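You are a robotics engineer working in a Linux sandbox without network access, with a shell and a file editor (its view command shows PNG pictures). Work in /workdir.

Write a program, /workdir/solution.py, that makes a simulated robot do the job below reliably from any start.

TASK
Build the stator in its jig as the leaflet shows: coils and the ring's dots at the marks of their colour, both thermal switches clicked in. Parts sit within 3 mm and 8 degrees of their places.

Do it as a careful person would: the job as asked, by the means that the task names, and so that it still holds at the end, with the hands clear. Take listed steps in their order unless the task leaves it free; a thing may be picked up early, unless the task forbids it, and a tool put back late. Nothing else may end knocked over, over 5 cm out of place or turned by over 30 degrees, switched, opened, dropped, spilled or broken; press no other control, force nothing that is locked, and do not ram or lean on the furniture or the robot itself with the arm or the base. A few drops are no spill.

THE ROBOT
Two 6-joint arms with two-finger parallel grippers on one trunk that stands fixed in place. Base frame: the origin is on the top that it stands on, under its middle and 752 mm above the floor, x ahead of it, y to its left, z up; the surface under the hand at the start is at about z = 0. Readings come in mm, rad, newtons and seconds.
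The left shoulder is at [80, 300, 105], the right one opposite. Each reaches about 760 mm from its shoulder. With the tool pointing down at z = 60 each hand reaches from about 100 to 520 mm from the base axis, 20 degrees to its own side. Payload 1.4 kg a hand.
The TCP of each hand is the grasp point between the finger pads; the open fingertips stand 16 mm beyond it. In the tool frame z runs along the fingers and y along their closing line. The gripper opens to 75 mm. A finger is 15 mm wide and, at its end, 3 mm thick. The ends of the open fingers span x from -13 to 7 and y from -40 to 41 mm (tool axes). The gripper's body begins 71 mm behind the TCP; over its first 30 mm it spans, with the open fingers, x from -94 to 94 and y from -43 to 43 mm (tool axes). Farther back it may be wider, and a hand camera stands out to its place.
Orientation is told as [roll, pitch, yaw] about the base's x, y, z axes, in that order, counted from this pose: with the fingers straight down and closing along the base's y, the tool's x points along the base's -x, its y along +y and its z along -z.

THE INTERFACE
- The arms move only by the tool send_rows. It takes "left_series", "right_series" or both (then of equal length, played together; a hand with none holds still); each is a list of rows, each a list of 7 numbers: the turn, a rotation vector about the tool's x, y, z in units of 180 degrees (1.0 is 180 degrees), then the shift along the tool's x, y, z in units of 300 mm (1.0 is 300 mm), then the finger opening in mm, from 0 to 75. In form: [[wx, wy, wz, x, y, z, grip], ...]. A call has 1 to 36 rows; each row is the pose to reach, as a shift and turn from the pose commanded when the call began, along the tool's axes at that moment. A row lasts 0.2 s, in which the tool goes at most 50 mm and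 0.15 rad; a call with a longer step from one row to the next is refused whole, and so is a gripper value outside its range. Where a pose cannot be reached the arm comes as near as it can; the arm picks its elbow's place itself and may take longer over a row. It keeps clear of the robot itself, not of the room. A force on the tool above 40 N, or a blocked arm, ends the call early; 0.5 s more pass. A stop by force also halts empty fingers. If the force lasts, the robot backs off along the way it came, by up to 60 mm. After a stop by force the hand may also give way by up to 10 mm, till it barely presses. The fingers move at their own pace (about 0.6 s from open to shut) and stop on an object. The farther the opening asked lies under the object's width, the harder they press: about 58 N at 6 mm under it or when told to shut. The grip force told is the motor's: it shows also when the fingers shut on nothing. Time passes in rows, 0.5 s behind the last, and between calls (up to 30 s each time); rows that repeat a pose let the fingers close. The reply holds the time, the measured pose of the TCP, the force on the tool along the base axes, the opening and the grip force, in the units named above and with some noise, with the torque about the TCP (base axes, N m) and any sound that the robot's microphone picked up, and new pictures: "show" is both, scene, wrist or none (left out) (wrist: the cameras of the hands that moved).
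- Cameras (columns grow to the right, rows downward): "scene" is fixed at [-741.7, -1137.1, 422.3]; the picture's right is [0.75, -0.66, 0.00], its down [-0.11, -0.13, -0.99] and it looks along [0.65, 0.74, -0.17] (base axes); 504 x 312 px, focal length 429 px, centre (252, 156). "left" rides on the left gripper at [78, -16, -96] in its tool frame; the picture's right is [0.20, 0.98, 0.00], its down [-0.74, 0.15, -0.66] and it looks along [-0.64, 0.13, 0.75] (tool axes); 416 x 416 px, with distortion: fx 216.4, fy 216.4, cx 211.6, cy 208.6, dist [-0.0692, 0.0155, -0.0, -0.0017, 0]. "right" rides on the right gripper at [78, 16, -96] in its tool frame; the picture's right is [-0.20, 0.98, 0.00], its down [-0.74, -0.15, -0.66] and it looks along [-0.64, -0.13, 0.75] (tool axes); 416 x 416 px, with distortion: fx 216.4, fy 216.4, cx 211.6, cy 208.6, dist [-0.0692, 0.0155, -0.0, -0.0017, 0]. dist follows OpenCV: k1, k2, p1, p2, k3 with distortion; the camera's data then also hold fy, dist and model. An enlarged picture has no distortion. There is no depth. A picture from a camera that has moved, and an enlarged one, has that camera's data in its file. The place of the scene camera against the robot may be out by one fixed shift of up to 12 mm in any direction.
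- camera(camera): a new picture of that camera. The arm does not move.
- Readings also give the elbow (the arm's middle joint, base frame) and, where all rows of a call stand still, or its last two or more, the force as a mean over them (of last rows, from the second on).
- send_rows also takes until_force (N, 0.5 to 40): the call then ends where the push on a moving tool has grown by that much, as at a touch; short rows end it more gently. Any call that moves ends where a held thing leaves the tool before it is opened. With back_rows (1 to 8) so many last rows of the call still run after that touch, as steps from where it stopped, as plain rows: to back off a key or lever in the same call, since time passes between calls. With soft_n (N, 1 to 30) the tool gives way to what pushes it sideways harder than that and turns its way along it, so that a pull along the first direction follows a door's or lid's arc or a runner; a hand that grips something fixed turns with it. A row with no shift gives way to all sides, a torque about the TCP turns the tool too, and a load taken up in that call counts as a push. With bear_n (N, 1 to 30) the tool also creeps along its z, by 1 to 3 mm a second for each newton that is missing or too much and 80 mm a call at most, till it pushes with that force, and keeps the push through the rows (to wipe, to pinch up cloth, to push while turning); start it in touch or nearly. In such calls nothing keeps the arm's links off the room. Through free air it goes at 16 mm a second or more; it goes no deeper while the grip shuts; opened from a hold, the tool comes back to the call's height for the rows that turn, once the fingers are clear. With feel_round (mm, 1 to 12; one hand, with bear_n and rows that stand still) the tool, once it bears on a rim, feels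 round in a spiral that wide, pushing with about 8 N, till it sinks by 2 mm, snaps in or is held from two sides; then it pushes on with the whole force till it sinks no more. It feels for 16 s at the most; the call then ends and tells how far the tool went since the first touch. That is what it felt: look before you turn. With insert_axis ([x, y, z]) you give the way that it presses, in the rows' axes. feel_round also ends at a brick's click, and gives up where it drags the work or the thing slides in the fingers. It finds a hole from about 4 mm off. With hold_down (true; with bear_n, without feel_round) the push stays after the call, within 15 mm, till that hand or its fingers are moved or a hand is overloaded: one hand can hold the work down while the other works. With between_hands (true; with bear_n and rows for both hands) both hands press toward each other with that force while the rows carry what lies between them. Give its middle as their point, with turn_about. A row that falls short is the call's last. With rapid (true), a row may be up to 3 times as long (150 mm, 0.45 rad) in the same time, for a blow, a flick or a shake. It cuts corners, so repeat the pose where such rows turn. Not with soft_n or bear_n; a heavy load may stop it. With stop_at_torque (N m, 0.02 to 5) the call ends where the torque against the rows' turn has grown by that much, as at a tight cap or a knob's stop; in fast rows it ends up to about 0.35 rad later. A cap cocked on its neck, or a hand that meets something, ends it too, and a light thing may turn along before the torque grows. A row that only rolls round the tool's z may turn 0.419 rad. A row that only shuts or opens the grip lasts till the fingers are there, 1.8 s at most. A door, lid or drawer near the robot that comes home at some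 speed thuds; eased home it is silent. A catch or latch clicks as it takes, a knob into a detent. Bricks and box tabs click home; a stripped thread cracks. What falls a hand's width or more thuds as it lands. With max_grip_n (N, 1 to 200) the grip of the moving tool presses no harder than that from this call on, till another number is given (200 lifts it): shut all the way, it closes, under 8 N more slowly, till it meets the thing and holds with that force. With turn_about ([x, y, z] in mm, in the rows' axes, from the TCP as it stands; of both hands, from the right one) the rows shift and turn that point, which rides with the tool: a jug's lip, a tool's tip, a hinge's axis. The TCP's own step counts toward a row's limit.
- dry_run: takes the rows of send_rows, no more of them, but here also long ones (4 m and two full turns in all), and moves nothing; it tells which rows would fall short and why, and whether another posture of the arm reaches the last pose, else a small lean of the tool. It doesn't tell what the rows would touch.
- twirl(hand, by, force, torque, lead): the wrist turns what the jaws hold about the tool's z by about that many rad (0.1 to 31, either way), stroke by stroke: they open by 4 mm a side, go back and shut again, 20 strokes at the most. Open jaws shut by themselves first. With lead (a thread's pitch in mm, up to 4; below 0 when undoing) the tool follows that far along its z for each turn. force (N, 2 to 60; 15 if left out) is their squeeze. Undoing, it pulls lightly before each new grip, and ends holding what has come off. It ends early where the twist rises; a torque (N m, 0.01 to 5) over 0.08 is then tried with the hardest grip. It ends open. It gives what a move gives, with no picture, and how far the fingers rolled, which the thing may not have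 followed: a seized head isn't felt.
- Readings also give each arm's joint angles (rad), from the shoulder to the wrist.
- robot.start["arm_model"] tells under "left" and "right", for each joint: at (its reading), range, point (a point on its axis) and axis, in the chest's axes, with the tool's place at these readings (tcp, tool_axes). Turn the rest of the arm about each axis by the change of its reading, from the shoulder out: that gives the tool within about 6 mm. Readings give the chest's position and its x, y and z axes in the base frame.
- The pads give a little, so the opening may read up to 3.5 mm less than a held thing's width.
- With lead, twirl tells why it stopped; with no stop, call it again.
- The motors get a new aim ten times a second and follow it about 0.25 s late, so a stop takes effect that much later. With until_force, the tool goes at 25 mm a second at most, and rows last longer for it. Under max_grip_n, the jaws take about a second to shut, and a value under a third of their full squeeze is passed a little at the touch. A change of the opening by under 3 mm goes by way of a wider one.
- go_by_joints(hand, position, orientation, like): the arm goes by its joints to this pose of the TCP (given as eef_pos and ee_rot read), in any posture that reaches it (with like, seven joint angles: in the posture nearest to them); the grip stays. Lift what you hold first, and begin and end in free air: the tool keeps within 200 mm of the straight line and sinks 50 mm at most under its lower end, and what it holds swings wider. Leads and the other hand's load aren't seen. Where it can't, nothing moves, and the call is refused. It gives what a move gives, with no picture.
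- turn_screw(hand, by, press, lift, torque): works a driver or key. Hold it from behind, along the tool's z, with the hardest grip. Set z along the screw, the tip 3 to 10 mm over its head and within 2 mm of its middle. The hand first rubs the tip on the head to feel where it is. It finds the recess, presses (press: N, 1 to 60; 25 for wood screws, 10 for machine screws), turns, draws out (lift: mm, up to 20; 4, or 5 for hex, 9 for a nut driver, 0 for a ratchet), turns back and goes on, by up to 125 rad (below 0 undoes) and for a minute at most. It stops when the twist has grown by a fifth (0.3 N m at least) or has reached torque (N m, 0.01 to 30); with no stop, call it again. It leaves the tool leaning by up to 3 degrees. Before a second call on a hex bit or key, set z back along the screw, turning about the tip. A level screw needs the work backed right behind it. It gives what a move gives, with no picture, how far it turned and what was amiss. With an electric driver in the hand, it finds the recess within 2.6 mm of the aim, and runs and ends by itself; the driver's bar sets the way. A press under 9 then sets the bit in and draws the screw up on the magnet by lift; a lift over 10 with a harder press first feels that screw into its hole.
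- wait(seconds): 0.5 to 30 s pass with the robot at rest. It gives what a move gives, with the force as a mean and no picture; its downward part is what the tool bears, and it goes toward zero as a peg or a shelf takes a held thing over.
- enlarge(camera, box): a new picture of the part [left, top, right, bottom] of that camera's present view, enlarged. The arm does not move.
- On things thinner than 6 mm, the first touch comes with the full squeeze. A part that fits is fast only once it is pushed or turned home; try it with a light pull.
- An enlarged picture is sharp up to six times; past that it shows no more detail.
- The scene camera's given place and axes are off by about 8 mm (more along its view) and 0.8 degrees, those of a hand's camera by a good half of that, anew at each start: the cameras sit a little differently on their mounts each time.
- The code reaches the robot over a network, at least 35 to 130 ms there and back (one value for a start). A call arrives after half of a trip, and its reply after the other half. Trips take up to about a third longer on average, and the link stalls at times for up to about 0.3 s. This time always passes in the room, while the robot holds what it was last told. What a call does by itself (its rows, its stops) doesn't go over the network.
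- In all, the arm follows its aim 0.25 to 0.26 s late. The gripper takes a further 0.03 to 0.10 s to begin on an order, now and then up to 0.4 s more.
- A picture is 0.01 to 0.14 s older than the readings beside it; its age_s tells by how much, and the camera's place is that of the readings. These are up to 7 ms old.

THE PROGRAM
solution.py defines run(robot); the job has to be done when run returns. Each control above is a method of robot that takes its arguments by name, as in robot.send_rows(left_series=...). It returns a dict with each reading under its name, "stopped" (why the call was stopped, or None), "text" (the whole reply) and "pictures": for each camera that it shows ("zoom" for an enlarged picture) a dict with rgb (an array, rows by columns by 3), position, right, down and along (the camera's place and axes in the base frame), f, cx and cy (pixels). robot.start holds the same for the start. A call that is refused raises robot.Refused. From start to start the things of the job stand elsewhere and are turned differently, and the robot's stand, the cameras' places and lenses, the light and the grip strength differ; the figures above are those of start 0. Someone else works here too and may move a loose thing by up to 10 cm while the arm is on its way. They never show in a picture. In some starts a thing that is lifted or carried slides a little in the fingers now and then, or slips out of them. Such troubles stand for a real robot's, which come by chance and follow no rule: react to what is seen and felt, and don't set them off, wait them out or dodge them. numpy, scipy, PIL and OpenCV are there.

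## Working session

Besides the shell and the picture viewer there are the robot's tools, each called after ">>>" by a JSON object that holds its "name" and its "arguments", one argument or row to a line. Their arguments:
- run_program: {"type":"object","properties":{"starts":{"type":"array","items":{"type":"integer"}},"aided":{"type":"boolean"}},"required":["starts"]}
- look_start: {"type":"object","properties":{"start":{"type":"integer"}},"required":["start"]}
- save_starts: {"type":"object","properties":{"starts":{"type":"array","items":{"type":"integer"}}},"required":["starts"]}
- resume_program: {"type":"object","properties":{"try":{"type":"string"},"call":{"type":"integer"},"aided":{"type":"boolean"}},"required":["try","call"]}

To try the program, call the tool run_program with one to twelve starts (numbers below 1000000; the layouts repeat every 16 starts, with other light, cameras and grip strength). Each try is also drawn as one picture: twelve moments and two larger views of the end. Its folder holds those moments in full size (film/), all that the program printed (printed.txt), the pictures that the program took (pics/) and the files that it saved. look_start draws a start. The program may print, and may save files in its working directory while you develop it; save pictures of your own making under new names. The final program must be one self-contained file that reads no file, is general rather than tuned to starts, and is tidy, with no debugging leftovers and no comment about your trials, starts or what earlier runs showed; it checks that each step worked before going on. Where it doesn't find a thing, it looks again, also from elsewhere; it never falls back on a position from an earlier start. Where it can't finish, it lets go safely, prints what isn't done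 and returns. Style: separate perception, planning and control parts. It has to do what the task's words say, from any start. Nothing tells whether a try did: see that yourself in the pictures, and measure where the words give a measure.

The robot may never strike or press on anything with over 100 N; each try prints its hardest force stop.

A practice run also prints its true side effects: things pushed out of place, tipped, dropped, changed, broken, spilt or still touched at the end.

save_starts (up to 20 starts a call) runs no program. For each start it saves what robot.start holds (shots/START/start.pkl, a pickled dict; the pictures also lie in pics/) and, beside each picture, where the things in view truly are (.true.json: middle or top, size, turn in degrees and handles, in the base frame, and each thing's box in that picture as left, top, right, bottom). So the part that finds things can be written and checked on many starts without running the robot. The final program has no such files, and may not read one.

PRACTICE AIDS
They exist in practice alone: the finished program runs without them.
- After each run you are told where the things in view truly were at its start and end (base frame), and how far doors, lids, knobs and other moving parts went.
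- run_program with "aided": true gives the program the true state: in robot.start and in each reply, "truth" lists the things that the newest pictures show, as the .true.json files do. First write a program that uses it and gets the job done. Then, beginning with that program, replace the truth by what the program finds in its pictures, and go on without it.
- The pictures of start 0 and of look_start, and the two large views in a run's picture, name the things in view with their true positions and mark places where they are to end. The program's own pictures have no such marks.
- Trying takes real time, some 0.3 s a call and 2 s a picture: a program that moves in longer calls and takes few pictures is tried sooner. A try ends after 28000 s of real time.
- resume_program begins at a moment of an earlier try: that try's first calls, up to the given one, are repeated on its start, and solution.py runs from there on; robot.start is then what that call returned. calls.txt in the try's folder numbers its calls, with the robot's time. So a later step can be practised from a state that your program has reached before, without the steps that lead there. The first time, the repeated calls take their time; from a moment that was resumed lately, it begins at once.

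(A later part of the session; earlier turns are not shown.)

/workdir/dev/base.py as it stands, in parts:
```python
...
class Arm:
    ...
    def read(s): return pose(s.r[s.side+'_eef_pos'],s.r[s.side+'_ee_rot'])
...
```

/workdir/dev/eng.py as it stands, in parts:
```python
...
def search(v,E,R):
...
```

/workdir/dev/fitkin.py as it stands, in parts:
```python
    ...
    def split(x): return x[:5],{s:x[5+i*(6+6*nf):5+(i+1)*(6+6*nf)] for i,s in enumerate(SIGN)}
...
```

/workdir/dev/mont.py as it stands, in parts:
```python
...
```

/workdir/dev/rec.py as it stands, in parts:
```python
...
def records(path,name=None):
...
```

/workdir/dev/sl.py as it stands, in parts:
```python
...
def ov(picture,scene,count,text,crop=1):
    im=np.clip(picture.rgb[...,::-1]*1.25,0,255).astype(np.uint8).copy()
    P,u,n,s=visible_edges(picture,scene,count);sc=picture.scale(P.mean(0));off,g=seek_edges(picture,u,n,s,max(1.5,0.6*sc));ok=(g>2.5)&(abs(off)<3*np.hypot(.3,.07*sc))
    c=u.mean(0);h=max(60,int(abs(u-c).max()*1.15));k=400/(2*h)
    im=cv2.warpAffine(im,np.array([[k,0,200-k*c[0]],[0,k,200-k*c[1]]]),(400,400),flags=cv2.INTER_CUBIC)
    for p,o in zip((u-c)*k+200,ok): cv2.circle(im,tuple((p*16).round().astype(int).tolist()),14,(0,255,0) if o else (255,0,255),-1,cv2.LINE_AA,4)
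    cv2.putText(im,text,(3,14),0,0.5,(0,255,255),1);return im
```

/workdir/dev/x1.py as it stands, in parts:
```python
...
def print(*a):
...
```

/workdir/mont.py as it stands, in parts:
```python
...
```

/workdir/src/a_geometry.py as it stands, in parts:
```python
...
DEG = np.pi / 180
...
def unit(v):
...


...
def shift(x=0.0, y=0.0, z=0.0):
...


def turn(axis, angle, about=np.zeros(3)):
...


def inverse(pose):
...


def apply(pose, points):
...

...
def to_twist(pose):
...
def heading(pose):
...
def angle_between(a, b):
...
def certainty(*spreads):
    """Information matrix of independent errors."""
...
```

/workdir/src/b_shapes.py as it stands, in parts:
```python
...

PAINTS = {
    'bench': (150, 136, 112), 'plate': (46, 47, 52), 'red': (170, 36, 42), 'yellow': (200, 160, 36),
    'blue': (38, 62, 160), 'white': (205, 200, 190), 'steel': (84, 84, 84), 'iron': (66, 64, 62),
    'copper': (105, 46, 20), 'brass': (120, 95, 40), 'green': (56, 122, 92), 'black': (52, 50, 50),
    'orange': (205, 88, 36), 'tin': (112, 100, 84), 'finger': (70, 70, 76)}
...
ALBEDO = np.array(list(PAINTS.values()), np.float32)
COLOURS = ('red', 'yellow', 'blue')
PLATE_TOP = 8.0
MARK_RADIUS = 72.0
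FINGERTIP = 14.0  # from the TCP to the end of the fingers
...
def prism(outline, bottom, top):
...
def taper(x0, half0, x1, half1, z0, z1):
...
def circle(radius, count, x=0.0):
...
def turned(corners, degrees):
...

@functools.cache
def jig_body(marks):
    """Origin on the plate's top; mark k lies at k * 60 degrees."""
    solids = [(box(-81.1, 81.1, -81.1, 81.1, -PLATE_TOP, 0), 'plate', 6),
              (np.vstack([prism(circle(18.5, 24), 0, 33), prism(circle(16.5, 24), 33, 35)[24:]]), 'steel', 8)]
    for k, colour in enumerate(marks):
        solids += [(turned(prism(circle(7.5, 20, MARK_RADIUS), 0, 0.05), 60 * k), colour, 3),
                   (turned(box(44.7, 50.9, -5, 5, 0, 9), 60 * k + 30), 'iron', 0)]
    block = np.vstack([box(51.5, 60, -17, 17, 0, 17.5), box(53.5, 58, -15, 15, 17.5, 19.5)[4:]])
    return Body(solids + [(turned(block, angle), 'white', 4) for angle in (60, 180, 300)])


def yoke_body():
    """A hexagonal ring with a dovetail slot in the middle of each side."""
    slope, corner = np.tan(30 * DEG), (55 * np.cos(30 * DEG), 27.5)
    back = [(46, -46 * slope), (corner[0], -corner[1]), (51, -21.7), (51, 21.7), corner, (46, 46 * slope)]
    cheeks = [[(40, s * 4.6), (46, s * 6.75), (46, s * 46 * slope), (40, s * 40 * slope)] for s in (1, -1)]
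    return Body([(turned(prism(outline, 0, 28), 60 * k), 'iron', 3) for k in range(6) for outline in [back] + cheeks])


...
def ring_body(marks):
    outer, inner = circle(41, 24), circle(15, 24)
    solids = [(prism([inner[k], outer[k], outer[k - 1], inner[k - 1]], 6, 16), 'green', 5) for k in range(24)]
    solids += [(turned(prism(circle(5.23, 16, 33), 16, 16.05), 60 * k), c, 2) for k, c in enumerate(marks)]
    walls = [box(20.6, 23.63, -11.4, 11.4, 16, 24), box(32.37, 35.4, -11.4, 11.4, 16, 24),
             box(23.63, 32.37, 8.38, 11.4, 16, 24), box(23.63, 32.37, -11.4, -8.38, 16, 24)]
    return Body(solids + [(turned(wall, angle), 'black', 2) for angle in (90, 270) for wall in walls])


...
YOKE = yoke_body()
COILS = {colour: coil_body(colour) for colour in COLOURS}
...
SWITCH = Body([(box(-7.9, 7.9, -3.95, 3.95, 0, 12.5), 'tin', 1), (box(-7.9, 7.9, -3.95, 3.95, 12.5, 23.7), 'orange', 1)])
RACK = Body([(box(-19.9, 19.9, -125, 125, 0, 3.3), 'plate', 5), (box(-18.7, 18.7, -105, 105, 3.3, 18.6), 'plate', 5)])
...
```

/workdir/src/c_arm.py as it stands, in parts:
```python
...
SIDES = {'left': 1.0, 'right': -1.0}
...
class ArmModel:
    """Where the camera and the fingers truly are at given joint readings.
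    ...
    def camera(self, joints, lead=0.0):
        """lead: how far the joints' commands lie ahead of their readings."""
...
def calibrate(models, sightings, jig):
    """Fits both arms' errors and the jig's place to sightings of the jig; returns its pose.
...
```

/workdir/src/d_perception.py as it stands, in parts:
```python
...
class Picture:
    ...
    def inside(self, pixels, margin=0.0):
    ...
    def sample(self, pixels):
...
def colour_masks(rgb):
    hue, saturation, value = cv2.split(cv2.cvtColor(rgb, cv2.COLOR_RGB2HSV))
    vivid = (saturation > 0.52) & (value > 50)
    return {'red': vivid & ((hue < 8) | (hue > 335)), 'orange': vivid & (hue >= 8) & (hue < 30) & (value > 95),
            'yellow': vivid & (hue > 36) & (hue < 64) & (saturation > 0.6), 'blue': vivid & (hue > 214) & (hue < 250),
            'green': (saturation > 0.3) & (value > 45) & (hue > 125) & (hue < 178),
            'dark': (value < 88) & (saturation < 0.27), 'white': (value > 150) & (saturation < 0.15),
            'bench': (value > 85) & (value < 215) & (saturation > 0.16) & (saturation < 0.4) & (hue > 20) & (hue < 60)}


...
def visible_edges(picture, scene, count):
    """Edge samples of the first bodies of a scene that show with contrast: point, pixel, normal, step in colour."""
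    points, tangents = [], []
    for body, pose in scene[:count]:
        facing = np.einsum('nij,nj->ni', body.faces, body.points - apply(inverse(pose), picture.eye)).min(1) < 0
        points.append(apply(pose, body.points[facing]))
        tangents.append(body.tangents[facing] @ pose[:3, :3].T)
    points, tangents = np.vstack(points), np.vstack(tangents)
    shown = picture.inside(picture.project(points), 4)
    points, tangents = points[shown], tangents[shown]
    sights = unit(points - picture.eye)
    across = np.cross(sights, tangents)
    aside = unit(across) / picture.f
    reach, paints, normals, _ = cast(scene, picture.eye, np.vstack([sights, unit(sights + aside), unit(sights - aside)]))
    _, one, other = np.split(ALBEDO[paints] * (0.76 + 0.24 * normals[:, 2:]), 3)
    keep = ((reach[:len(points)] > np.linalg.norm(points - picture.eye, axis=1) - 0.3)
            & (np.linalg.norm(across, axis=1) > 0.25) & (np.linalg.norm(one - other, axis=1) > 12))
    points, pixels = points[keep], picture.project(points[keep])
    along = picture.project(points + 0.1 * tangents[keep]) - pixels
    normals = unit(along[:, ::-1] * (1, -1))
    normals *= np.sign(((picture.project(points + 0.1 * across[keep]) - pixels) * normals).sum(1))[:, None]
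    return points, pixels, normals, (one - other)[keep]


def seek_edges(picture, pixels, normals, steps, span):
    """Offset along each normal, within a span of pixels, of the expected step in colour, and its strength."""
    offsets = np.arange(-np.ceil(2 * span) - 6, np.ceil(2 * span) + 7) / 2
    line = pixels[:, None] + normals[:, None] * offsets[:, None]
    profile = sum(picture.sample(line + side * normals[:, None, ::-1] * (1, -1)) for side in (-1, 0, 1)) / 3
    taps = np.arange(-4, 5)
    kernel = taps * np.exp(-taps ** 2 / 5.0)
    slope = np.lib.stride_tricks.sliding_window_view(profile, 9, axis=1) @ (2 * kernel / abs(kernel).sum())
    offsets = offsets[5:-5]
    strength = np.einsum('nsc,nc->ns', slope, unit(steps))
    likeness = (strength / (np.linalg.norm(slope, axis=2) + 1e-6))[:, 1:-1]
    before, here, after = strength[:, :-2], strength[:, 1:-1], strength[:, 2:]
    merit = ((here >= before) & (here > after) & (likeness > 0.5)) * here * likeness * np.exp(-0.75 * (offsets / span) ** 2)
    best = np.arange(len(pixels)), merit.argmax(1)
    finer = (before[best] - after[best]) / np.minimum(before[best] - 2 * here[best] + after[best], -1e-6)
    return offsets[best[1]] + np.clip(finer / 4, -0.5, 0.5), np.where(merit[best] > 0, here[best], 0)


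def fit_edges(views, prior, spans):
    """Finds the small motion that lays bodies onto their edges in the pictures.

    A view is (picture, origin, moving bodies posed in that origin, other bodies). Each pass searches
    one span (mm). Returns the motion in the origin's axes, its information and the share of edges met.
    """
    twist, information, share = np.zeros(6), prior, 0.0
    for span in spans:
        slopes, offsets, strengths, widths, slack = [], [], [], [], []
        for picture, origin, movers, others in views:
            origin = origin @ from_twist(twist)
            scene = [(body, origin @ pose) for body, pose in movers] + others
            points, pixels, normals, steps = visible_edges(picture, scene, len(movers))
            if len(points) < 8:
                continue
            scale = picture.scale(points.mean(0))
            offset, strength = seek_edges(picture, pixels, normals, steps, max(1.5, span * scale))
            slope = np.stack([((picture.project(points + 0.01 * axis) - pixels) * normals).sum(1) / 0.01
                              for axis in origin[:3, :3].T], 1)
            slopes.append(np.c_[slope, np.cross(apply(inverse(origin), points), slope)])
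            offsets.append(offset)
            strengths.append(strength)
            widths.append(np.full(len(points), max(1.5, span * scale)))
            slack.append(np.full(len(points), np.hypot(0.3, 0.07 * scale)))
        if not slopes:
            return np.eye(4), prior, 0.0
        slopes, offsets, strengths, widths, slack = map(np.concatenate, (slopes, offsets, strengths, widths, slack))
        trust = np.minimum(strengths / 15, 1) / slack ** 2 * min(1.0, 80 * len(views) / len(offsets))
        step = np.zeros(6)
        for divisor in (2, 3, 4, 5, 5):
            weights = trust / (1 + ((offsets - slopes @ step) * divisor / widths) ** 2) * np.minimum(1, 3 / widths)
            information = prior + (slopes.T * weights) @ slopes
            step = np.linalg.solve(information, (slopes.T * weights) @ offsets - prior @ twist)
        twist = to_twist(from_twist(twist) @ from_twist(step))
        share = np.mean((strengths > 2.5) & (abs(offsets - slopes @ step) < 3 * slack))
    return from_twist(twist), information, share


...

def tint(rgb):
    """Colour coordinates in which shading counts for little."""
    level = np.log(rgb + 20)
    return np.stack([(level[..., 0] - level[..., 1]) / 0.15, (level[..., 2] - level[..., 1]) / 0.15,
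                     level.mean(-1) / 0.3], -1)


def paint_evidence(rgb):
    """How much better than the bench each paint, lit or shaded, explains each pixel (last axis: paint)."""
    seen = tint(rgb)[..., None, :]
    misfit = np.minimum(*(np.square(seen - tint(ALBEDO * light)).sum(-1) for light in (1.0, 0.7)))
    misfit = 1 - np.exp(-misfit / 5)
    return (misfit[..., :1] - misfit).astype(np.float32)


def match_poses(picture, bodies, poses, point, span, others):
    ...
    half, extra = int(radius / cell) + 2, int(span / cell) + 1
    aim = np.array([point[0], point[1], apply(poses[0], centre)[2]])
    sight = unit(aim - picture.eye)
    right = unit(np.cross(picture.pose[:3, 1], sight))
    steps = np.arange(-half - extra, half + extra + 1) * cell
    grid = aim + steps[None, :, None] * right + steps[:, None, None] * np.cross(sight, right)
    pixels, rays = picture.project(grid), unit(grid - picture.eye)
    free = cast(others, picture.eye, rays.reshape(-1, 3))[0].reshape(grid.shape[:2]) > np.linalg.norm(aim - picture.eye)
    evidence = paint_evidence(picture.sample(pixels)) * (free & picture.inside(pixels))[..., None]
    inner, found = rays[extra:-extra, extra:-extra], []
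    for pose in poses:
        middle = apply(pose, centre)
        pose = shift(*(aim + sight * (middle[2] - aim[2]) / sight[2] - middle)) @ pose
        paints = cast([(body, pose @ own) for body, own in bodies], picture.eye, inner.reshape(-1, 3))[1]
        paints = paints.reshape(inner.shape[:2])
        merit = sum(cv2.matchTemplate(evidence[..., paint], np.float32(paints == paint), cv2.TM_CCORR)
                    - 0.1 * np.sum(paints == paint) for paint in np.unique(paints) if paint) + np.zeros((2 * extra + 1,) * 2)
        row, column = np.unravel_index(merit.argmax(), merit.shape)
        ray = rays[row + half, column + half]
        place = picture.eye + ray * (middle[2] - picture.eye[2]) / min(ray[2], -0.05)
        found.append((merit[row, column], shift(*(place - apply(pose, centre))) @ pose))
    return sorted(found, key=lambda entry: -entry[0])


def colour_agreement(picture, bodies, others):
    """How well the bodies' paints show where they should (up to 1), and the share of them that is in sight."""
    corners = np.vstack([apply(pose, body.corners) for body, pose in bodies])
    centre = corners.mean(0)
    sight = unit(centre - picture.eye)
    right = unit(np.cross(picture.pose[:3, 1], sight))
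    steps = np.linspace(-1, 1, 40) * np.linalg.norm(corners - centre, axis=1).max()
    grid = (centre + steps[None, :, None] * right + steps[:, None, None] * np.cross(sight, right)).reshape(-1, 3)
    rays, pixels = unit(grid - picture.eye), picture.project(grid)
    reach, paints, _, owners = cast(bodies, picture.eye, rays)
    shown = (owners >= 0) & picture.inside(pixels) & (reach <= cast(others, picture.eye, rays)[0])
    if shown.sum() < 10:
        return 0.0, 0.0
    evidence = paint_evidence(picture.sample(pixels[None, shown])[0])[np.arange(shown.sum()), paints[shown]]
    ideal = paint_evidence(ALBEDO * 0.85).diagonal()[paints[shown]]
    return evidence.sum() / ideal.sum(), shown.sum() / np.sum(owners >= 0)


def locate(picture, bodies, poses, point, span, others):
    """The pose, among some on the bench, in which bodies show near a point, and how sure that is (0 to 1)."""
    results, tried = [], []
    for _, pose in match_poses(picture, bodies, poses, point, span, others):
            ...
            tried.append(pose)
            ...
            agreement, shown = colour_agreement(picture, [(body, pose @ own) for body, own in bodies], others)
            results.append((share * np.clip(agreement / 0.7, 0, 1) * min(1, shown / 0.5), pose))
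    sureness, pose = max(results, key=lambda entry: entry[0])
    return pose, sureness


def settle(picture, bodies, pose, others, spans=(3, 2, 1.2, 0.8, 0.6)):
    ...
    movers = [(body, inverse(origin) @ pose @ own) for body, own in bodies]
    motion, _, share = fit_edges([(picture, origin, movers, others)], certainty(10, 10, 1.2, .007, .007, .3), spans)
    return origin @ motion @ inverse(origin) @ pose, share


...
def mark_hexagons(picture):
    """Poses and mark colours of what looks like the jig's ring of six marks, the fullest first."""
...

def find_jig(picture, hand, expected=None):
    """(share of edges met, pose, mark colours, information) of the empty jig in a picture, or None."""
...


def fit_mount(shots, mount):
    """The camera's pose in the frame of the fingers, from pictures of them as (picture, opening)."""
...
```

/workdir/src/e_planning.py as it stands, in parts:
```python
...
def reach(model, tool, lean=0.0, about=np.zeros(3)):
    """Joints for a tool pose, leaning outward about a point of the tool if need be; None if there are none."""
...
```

View /workdir/pics/m.png

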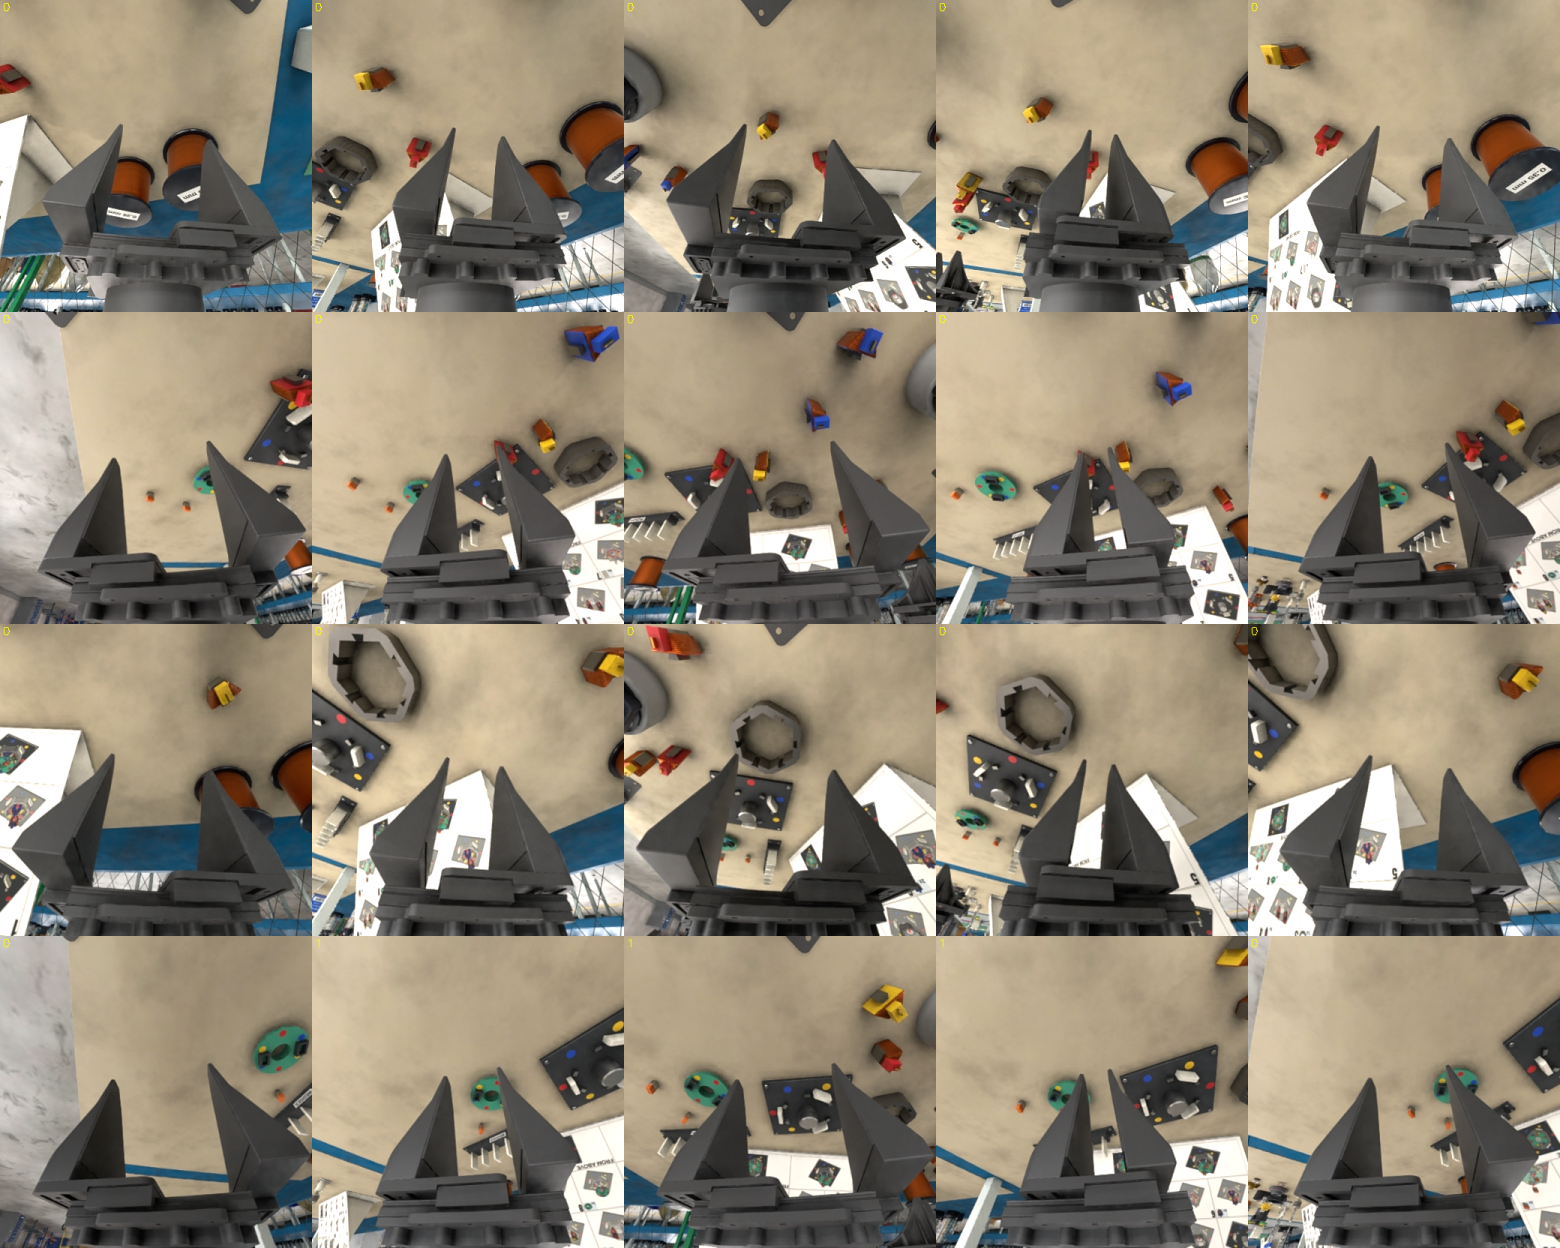

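```bash
cd /workdir && cat > dev/ed.py <<'EOF'
import re
def sub(f,a,b):
    f='/workdir/src/'+f;s=open(f).read();assert s.count(a)==1,(f,s.count(a),a);open(f,'w').write(s.replace(a,b))
def redef(f,name,text,indent=''):
    """replace a def/class (at that indent) by text"""
    f='/workdir/src/'+f;s=open(f).read()
    m=re.search(r'^%s(def|class) %s\b.*\n(?:(?:%s[ ].*)?\n)*'%(indent,name,indent),s,re.M);assert m,name
    old=m.group(0);tail='\n'*(len(old)-len(old.rstrip('\n')))
    open(f,'w').write(s[:m.start()]+(text.strip('\n')+tail if text else '')+s[m.end():])
def add(f,text):
    f='/workdir/src/'+f;s=open(f).read();open(f,'w').write(s.rstrip('\n')+'\n\n'+('' if text.lstrip('\n').startswith(' ') else '\n')+text.strip('\n')+'\n\n\n')
EOF
cat > dev/t.py <<'EOF'
exec(open('/workdir/dev/ed.py').read())
s=open('src/b_shapes.py').read();i=s.index('PAINTS = {');j=s.index('COLOURS =')
s=s[:i]+'''PAINTS = {  # usual colour, and how far its tint strays (see tint)
    'bench': ((146, 132, 108), (.025, .025, .25)), 'plate': ((48, 48, 48), (.04, .04, .25)),
    'red': ((161, 41, 43), (.2, .08, .25)), 'yellow': ((194, 157, 36), (.05, .22, .22)),
    'blue': ((40, 66, 145), (.14, .12, .25)), 'white': ((190, 184, 168), (.03, .035, .3)),
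    'steel': ((72, 71, 66), (.04, .04, .45)), 'iron': ((64, 61, 57), (.05, .05, .4)),
    'copper': ((94, 41, 13), (.15, .2, .3)), 'brass': ((110, 85, 35), (.2, .3, .4)),
    'green': ((58, 119, 94), (.15, .06, .35)), 'black': ((42, 43, 43), (.06, .06, .4)),
    'orange': ((185, 88, 40), (.08, .1, .2)), 'tin': ((101, 91, 74), (.04, .04, .25)),
    'finger': ((66, 66, 68), (.04, .04, .3))}
PAINT_NAMES = list(PAINTS)
ALBEDO, STRAY = np.array(list(PAINTS.values()), np.float32).transpose(1, 0, 2)
CREASED = np.isin(PAINT_NAMES, ('red', 'yellow', 'blue', 'white', 'iron', 'black', 'orange'))  # their folds show
'''+s[j:];open('src/b_shapes.py','w').write(s)
sub('b_shapes.py',"[24:]]), 'steel', 8)]","[24:]]), 'steel', 0)]")
sub('b_shapes.py',"'white', 4) for angle","'white', 0) for angle")
sub('b_shapes.py',"outer[k - 1], inner[k - 1]], 6, 16)","outer[k - 1], inner[k - 1]], 11, 16)")
sub('b_shapes.py',"""    solids += [(turned(prism(circle(5.23""","""    solids += [(turned(taper(13.5, 7.8, 37.5, 21.6, 6, 11), 60 * k + 30), 'green', 0) for k in range(6)]
    solids += [(turned(prism(circle(5.23""")
sub('d_perception.py',"'dark': (value < 88) & (saturation < 0.27), 'white': (value > 150) & (saturation < 0.15),","'dark': (value < 72) & (saturation < 0.35) | (value < 140) & (saturation < 0.19),\n            'white': (value > 150) & (saturation < 0.18),")
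sub('d_perception.py',"(saturation > 0.16) & (saturation < 0.4)","(saturation > 0.19) & (saturation < 0.4)")
sub('d_perception.py',"""    _, one, other = np.split(ALBEDO[paints] * (0.76 + 0.24 * normals[:, 2:]), 3)
    keep = ((reach[:len(points)] > np.linalg.norm(points - picture.eye, axis=1) - 0.3)
            & (np.linalg.norm(across, axis=1) > 0.25) & (np.linalg.norm(one - other, axis=1) > 12))
""","""    (_, one, other), (_, face, next_face) = np.split(paints, 3), np.split(normals, 3)
    steps = ALBEDO[one] - ALBEDO[other]
    faint = np.linalg.norm(steps, axis=1) < 45  # which side is brighter then depends on the light
    steps[faint] = ALBEDO[one[faint]]
    keep = ((reach[:len(points)] > np.linalg.norm(points - picture.eye, axis=1) - 0.3) & (np.linalg.norm(across, axis=1) > 0.25)
            & ((one != other) | CREASED[one] & ((face * next_face).sum(1) < 0.5)))
""")
sub('d_perception.py',"return points, pixels, normals, (one - other)[keep]","return points, pixels, normals, steps[keep], faint[keep]")
sub('d_perception.py',"def seek_edges(picture, pixels, normals, steps, span):","def seek_edges(picture, pixels, normals, steps, faint, span):")
sub('d_perception.py',"""unit(steps))
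""","""unit(steps))
    strength[faint] = abs(strength[faint])
""")
sub('d_perception.py',"slopes, offsets, strengths, widths, slack = [], [], [], [], []","rows = []")
sub('d_perception.py',"points, pixels, normals, steps = visible","points, pixels, normals, steps, faint = visible")
sub('d_perception.py',"offset, strength = seek_edges(picture, pixels, normals, steps, max(1.5, span * scale))","width = max(1.5, span * scale)\n            offset, strength = seek_edges(picture, pixels, normals, steps, faint, width)")
s=open('src/d_perception.py').read();i=s.index("            slopes.append(np.c_");j=s.index("        step = np.zeros(6)\n        for divisor")
s=s[:i]+'''            rows.append(np.c_[slope, np.cross(apply(inverse(origin), points), slope), offset, strength,
                              np.where(faint, 0.3, 1), np.tile((width, np.hypot(0.3, 0.07 * scale)), (len(points), 1))])
        if not rows:
            return np.eye(4), prior, 0.0
        rows = np.vstack(rows)
        slopes, (offsets, strengths, worth, widths, slack) = rows[:, :6], rows[:, 6:].T
        trust = worth * np.minimum(strengths / 12, 1) / slack ** 2 * min(1.0, 80 * len(views) / worth.sum())
'''+s[j:];open('src/d_perception.py','w').write(s)
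sub('d_perception.py',"share = np.mean((strengths > 2.5) & (abs(offsets - slopes @ step) < 3 * slack))","share = np.average((strengths > 2.5) & (abs(offsets - slopes @ step) < 3 * slack), weights=worth)")
redef('d_perception.py','tint','''
def tint(rgb):
    """Red against green, blue against green, and brightness, each as a logarithm."""
    level = np.log(rgb + 20)
    return np.stack([level[..., 0] - level[..., 1], level[..., 2] - level[..., 1], level.mean(-1)], -1)
''')
redef('d_perception.py','paint_evidence','''
def paint_evidence(tints, paint):
    """How much better than the bench a paint explains each pixel, from -1 to 1."""
    def likeness(k):
        return np.exp(-np.square((tints - tint(ALBEDO[k])) / STRAY[k]).sum(-1) / 8)
    return likeness(paint) - likeness(0)
''')
sub('d_perception.py',"""    evidence = paint_evidence(picture.sample(pixels)) * (free & picture.inside(pixels))[..., None]
""","""    tints = tint(picture.sample(pixels))
    evidence = {paint: np.float32(paint_evidence(tints, paint) - 0.1) * (free & picture.inside(pixels))
                for paint in {paint for body, _ in bodies for _, paint, *_ in body.solids}}
""")
sub('d_perception.py',"""        merit = sum(cv2.matchTemplate(evidence[..., paint], np.float32(paints == paint), cv2.TM_CCORR)
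                    - 0.1 * np.sum(paints == paint) for paint in np.unique(paints) if paint) + np.zeros((2 * extra + 1,) * 2)
""","""        merit = sum(cv2.matchTemplate(evidence[paint], np.float32(paints == paint), cv2.TM_CCORR) for paint in evidence)
""")
sub('d_perception.py',"""    evidence = paint_evidence(picture.sample(pixels[None, shown])[0])[np.arange(shown.sum()), paints[shown]]
    ideal = paint_evidence(ALBEDO * 0.85).diagonal()[paints[shown]]
""","""    evidence = paint_evidence(tint(picture.sample(pixels[None, shown])[0]), paints[shown])
    ideal = paint_evidence(tint(ALBEDO[paints[shown]]), paints[shown])
""")
sub('d_perception.py',"np.clip(agreement / 0.7, 0, 1)","np.clip(agreement / 0.55, 0, 1)")
sub('d_perception.py',"certainty(10, 10, 1.2, .007, .007, .3)","certainty(10, 10, 2.5, .007, .007, .3)")
redef('d_perception.py','find_jig','''
def find_jig(picture, expected=None):
    """(sureness, pose, mark colours, information) of the empty jig in a picture, or None.

    expected: its pose and mark colours as far as they are known.
    """
    results = []
    for pose, colours in mark_hexagons(picture):
        for k in range(6):
            marks, start = colours[k:] + colours[:k], pose @ turn(Z, 60 * k * DEG)
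            if expected is None or marks == expected[1] and angle_between(start, expected[0]) < 30 * DEG:
                view = picture, start, [(jig_body(marks), np.eye(4))], picture.hand
                motion, information, share = fit_edges([view], certainty(10, 10, 10, .1, .1, .1), (3, 1.5, 0.7, 0.5))
                agreement, _ = colour_agreement(picture, [(jig_body(marks), start @ motion)], picture.hand)
                if share > 0.6:
                    results.append((share * agreement, start @ motion, marks, information))
    return max(results, key=lambda entry: entry[0], default=None)
''')
EOF
python3 dev/t.py; sed -i 's/P,u,n,s=visible_edges/P,u,n,s,f=visible_edges/; s/seek_edges(picture,u,n,s,/seek_edges(picture,u,n,s,f,/' dev/sl.py
cat > dev/t.py <<'EOF'
exec(open('/workdir/dev/sl.py').read())
for st in (0,1,4):
    out=[];t=time.time()
    for n,c,a,k,r in records(f'runs/012_start{st}','locate'):
        p,s=locate(*a);b=a[1][0][0];out.append('%s:%.2f>%.2f/%.0f'%('cyrsk'[0 if b in COILS.values() else 1 if b is YOKE else 3 if b is SWITCH else 4 if b is RACK else 2],r[1],s,p[2,3]))
    print(st,(time.time()-t)/len(out),' '.join(out))
    S=[];sides=[]
    R=[r for r in records(f'runs/012_start{st}','find_jig')];J=[r[4] for r in R if r[4]][-1]
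    M=[r for r in records(f'runs/012_start{st}','fit_mount')]
    models={s:ArmModel(s,m[2][1]) for s,m in zip(SIDES,M)}
    for s,m in zip(SIDES,M): models[s].mount=fit_mount(*m[2])[0]
    for n,c,a,k,r in R[10:]:
        P=a[0];f=find_jig(P,(J[1],J[2]))
        side=min(SIDES,key=lambda s:np.linalg.norm(models[s].camera(P.joints)[:3,3]-P.eye))
        if f: S.append((side,P.joints,P.lead,inverse(P.pose)@f[1],f[3]))
    print([round(f[0],2) for f in [find_jig(r[2][0]) for r in R[-8:]] if f],[round(heading(f[1])/DEG) for f in [find_jig(r[2][0]) for r in R[-8:]] if f])
    j=calibrate(models,S,shift(*J[1][:2,3],8)@turn(Z,heading(J[1])))
    E=np.array([to_twist(inverse(j)@models[s].camera(q,l)@T) for s,q,l,T,I in S])*[1,1,1,57,57,57];print(len(S),E.std(0),np.median([np.sqrt(np.diag(np.linalg.inv(s[4]))) for s in S],0)*[1,1,1,57,57,57])
    for m in models.values(): print(m.errors[:12]*np.r_[1,1,1,[57]*9],m.errors[24:]*[1,1,1,57,57,57])
EOF
python3 dev/t.py | sed 's/np.float..//g'
```

```text
0 0.41005468368530273 c:0.63>0.73/-2 c:0.65>0.81/2 c:0.48>0.72/-1 c:0.47>0.70/-2 c:0.62>0.81/-2 s:0.18>0.15/-2 y:0.48>0.81/-1 c:0.28>0.32/-4 c:0.70>0.88/1 y:0.66>0.81/-0 s:0.65>0.78/0 s:0.28>0.17/1 c:0.54>0.82/2 s:0.36>0.29/-3 s:0.41>0.36/-3 r:0.69>0.69/-0 s:0.82>0.89/-5 k:0.48>0.93/-1 k:0.43>0.91/0 k:0.46>0.91/-0 k:0.76>0.97/-1 c:0.53>0.67/0 c:0.61>0.75/-1
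[(0.83), (0.79), (0.81), (0.77), (0.78), (0.84), (0.77)] [88, 88, 88, 88, 88, 88, 88]
23 [0.4  0.49 0.49 0.11 0.1  0.09] [0.08 0.07 0.14 0.08 0.08 0.04]
[-0.74  1.78 -0.54  0.03 -0.72 -0.    1.75 -0.17  0.27 -3.36 -0.86  1.22] [-0.33  0.7   0.5  -0.19 -0.07 -0.03]
[ 0.63 -1.78 -3.93 -0.05 -1.5  -0.   -2.72  0.28  0.08  1.66 -2.46 -0.29] [-0.09  0.22  1.34 -0.1   0.1   0.12]
1 0.4807657887858729 r:0.05>0.06/-2 c:0.61>0.76/-1 c:0.54>0.79/-1 c:0.29>0.66/-2 s:0.36>0.33/-4 y:0.70>0.85/-1 c:0.51>0.62/-0 c:0.40>0.70/-2 s:0.26>0.31/-2 c:0.44>0.72/1 s:0.35>0.33/-6 k:0.00>0.00/0 c:0.54>0.75/-1 s:0.46>0.31/6 r:0.82>0.87/-0 c:0.46>0.61/-1 c:0.67>0.76/-1 c:0.66>0.81/-2 c:0.46>0.65/-1 s:0.37>0.23/-3 s:0.43>0.23/-1 s:0.41>0.84/0 s:0.78>0.92/-8 s:0.83>0.82/-4 k:0.66>0.97/-0 c:0.54>0.68/-1 c:0.48>0.55/-1 c:0.54>0.67/1 c:0.56>0.65/-0 c:0.42>0.60/-1 c:0.56>0.64/-0
[(0.81), (0.8), (0.77), (0.81), (0.74), (0.85), (0.75)] [89, 89, 89, 89, 89, 89, 89]
23 [0.43 0.3  0.37 0.1  0.12 0.07] [0.1  0.07 0.15 0.07 0.08 0.04]
[-0.44 -2.21 -3.01 -0.18 -1.33 -0.    0.66  0.55 -0.14 -0.26 -0.62  0.15] [ 0.22  0.51  0.69 -0.31  0.03 -0.03]
[ 0.33  2.22 -2.2  -0.   -1.03 -0.   -1.16  0.04  0.57  1.   -0.4  -3.2 ] [-0.15  0.41 -0.12 -0.35  0.01 -0.02]
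4 0.5050099072632966 c:0.50>0.67/-0 s:0.37>0.44/12 s:0.34>0.29/-1 k:0.06>0.14/1 c:0.35>0.57/-1 k:0.08>0.09/-1 r:0.52>0.89/-1 s:0.70>0.85/-1 c:0.38>0.45/-1 c:0.36>0.47/-1 s:0.48>0.39/-3 s:0.33>0.13/-5 s:0.24>0.18/1 r:0.70>0.82/-0 s:0.75>0.80/-3 k:0.61>0.87/0 c:0.55>0.68/-2 c:0.72>0.69/-1 c:0.59>0.78/-0 c:0.47>0.70/-3 c:0.25>0.56/-0 c:0.53>0.75/-1 c:0.44>0.65/-4 c:0.39>0.70/-2 c:0.43>0.76/-1 c:0.65>0.79/-1 c:0.46>0.54/-4
[(0.86), (0.76), (0.84), (0.82), (0.83), (0.8), (0.82), (0.84)] [135, 135, 135, 135, 135, 135, 135, 135]
21 [0.44 0.37 0.34 0.13 0.1  0.08] [0.06 0.08 0.14 0.08 0.08 0.04]
[ 0.24  2.37 -0.51  0.12 -0.5   0.   -1.49 -0.46  0.52  0.15 -4.66  0.53] [-0.38 -0.53  0.81 -0.16  0.01  0.09]
[-0.29 -2.37 -2.26 -0.09 -1.02 -0.   -0.04 -0.23  0.83 -0.19 -0.57 -0.99] [ 0.26  0.92  1.09 -0.22  0.12  0.05]
```

```bash
cd /workdir && cat > dev/t.py <<'EOF'
exec(open('/workdir/dev/sl.py').read())
src=open('src/b_shapes.py').read();i=src.index('@functools.cache\ndef jig_body');j=src.index('def yoke_body');code=src[i:j]
D={}
for st in (0,1,4): D[st]=([r for r in records(f'runs/012_start{st}','find_jig')],[r for r in records(f'runs/012_start{st}','fit_mount')])
for name,cc in [('all',code),('marks',code.replace("'plate', 6","'plate', 0")),('81',code.replace('81.1','81')),('80.9',code.replace('81.1','80.9')),('marks71.8',code.replace("'plate', 6","'plate', 0").replace('MARK_RADIUS','71.8')),('marks72.2',code.replace("'plate', 6","'plate', 0").replace('MARK_RADIUS','72.2'))]:
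  exec(cc);print(name)
  for st in (0,1,4):
    S=[];R,M=D[st];J=[r[4] for r in R if r[4]][-1]
    models={s:ArmModel(s,m[2][1]) for s,m in zip(SIDES,M)}
    for s,m in zip(SIDES,M): models[s].mount=m[4][0]
    for n,c,a,k,r in R[10:]:
        P=a[0];f=find_jig(P,(J[1],J[2]))
        side=min(SIDES,key=lambda s:np.linalg.norm(models[s].camera(P.joints)[:3,3]-P.eye))
        if f: S.append((side,P.joints,P.lead,inverse(P.pose)@f[1],f[3]))
    j=calibrate(models,S,shift(*J[1][:2,3],8)@turn(Z,heading(J[1])))
    E=np.array([to_twist(inverse(j)@models[s].camera(q,l)@T) for s,q,l,T,I in S])*[1,1,1,57,57,57];print(len(S),E.std(0),[m.errors[[2,4,7,8]]*[1,57,57,57] for m in models.values()])
    if name=='marks' and st==0: print(np.c_[E,np.degrees([s[2] for s in S])])
EOF
python3 dev/t.py | sed 's/np.float..//g;s/array//g'
```

```text
all
23 [0.4  0.49 0.49 0.11 0.1  0.09] [([-0.54, -0.72, -0.17,  0.27]), ([-3.93, -1.5 ,  0.28,  0.08])]
23 [0.43 0.3  0.37 0.1  0.12 0.07] [([-3.01, -1.33,  0.55, -0.14]), ([-2.2 , -1.03,  0.04,  0.57])]
21 [0.44 0.37 0.34 0.13 0.1  0.08] [([-0.51, -0.5 , -0.46,  0.52]), ([-2.26, -1.02, -0.23,  0.83])]
marks
23 [0.28 0.43 0.14 0.07 0.06 0.06] [([-0.97, -0.59,  0.04, -0.46]), ([-1.62, -1.26, -0.05,  0.45])]
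[[ 0.22  0.23  0.03 -0.05  0.02  0.05  0.48  0.35 -0.94  0.86  0.13  0.65]
 [-0.39 -0.36 -0.18 -0.04  0.06  0.07 -0.78 -0.64  0.46  0.3  -0.62 -0.91]
 [-0.16  0.56 -0.01 -0.01 -0.02  0.09 -0.01 -0.23  0.26  0.11  0.38 -0.48]
 [-0.52  0.26 -0.13  0.24 -0.01  0.06 -0.33  0.08 -0.04 -0.33 -0.18  0.06]
 [ 0.09  0.1  -0.03 -0.03  0.01  0.    0.37  1.18 -1.11 -0.6   0.57  0.45]
 [ 0.02 -0.02  0.03 -0.   -0.04  0.04 -0.33 -0.95  1.03 -0.57 -0.56 -0.22]
 [ 0.06  0.21  0.03  0.09  0.07  0.01  0.71  0.55 -0.97  0.56  0.54  1.07]
 [ 0.32 -0.2  -0.1  -0.03 -0.04  0.01  0.56 -0.52  0.15  0.02  0.93  0.67]
 [-0.01 -0.38  0.22 -0.04 -0.   -0.    1.02  0.51 -0.83  0.62  0.77  1.08]
 [-0.35  0.34 -0.07  0.08  0.04 -0.07  0.52  1.16 -0.1  -0.23  0.85  0.76]
 [-0.09 -0.3  -0.15 -0.    0.02 -0.    0.34 -0.36 -0.76  0.84  0.58  0.39]
 [ 0.41 -0.31  0.05 -0.03 -0.09  0.1  -0.62 -0.01  0.1  -0.13 -0.64  0.01]
 [-0.68  1.34  0.16 -0.06 -0.07 -0.17 -0.18  0.32 -0.92  0.63  0.19 -0.06]
 [-0.04 -0.31 -0.05  0.01  0.02 -0.03  0.47  1.26 -1.93  1.04  0.44  0.77]
 [ 0.18 -0.42  0.07 -0.01  0.08 -0.01  0.19  1.04 -1.66  0.46  0.51  0.3 ]
 [ 0.28 -0.16 -0.18  0.08  0.11 -0.03  0.13 -0.1   0.84 -0.41 -0.24 -0.43]
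 [ 0.3   0.7   0.32  0.12 -0.08  0.12  0.02 -1.07  1.41 -0.74  0.61 -0.16]
 [-0.56  0.16  0.09  0.02 -0.06  0.01  0.22 -0.96  1.   -0.68  0.65 -0.15]
 [-0.06 -0.12  0.15  0.08  0.11  0.04 -0.33  0.38 -0.45  0.21 -0.54  0.25]
 [ 0.02 -0.53 -0.12 -0.06  0.04 -0.02  0.23 -0.1   0.48 -0.54  0.68  0.3 ]
 [-0.08 -0.01  0.22  0.04  0.03 -0.04 -0.57 -0.6   0.39 -0.46 -0.65  0.18]
 [ 0.    0.46  0.28  0.03 -0.06  0.02  0.17  0.72 -1.49  0.86  0.48  0.12]
 [-0.02 -0.29 -0.11 -0.11 -0.03 -0.03  0.17  1.29 -1.24 -0.29  0.77  0.46]]
23 [0.22 0.22 0.17 0.07 0.07 0.04] [([-1.58, -1.03,  0.37, -0.38]), ([-1.68, -0.97,  0.17,  0.39])]
21 [0.33 0.34 0.24 0.06 0.05 0.08] [([ 0.06, -0.54, -0.05,  0.07]), ([-0.78, -0.78,  0.03,  0.22])]
81
23 [0.42 0.55 0.5  0.11 0.1  0.1 ] [([ 0.  , -0.74, -0.2 ,  0.48]), ([-4.34, -1.51,  0.21,  0.04])]
23 [0.45 0.31 0.39 0.1  0.11 0.08] [([-3.13, -1.36,  0.57, -0.15]), ([-1.98, -1.04,  0.02,  0.67])]
21 [0.44 0.38 0.38 0.13 0.11 0.08] [([-0.19, -0.46, -0.57,  0.66]), ([-2.14, -1.04, -0.26,  0.93])]
80.9
23 [0.46 0.6  0.54 0.12 0.11 0.1 ] [([ 0.34, -0.76, -0.23,  0.64]), ([-4.69, -1.51,  0.14,  0.01])]
23 [0.48 0.33 0.41 0.1  0.11 0.08] [([-3.25, -1.38,  0.58, -0.16]), ([-1.72, -1.07,  0.01,  0.8 ])]
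21 [0.44 0.35 0.4  0.14 0.11 0.09] [([ 0.54, -0.51, -0.61,  0.9 ]), ([-2.05, -1.06, -0.3 ,  1.02])]
marks71.8
23 [0.34 0.47 0.18 0.07 0.06 0.06] [([-0.98, -0.65, -0.06, -0.22]), ([-1.98, -1.26, -0.16,  0.46])]
23 [0.32 0.25 0.17 0.08 0.07 0.04] [([-1.75, -1.1 ,  0.32, -0.27]), ([-1.45, -0.99,  0.08,  0.62])]
21 [0.32 0.31 0.21 0.05 0.05 0.08] [([ 0.62, -0.54, -0.15,  0.36]), ([-0.68, -0.81, -0.09,  0.44])]
marks72.2
23 [0.27 0.4  0.13 0.07 0.06 0.06] [([-0.94, -0.54,  0.14, -0.7 ]), ([-1.25, -1.24,  0.04,  0.44])]
23 [0.17 0.2  0.17 0.08 0.07 0.03] [([-1.41, -0.96,  0.42, -0.49]), ([-1.83, -0.95,  0.29,  0.16])]
21 [0.34 0.4  0.26 0.07 0.05 0.08] [([-0.49, -0.54,  0.04, -0.22]), ([-0.85, -0.74,  0.15,  0.02])]
```

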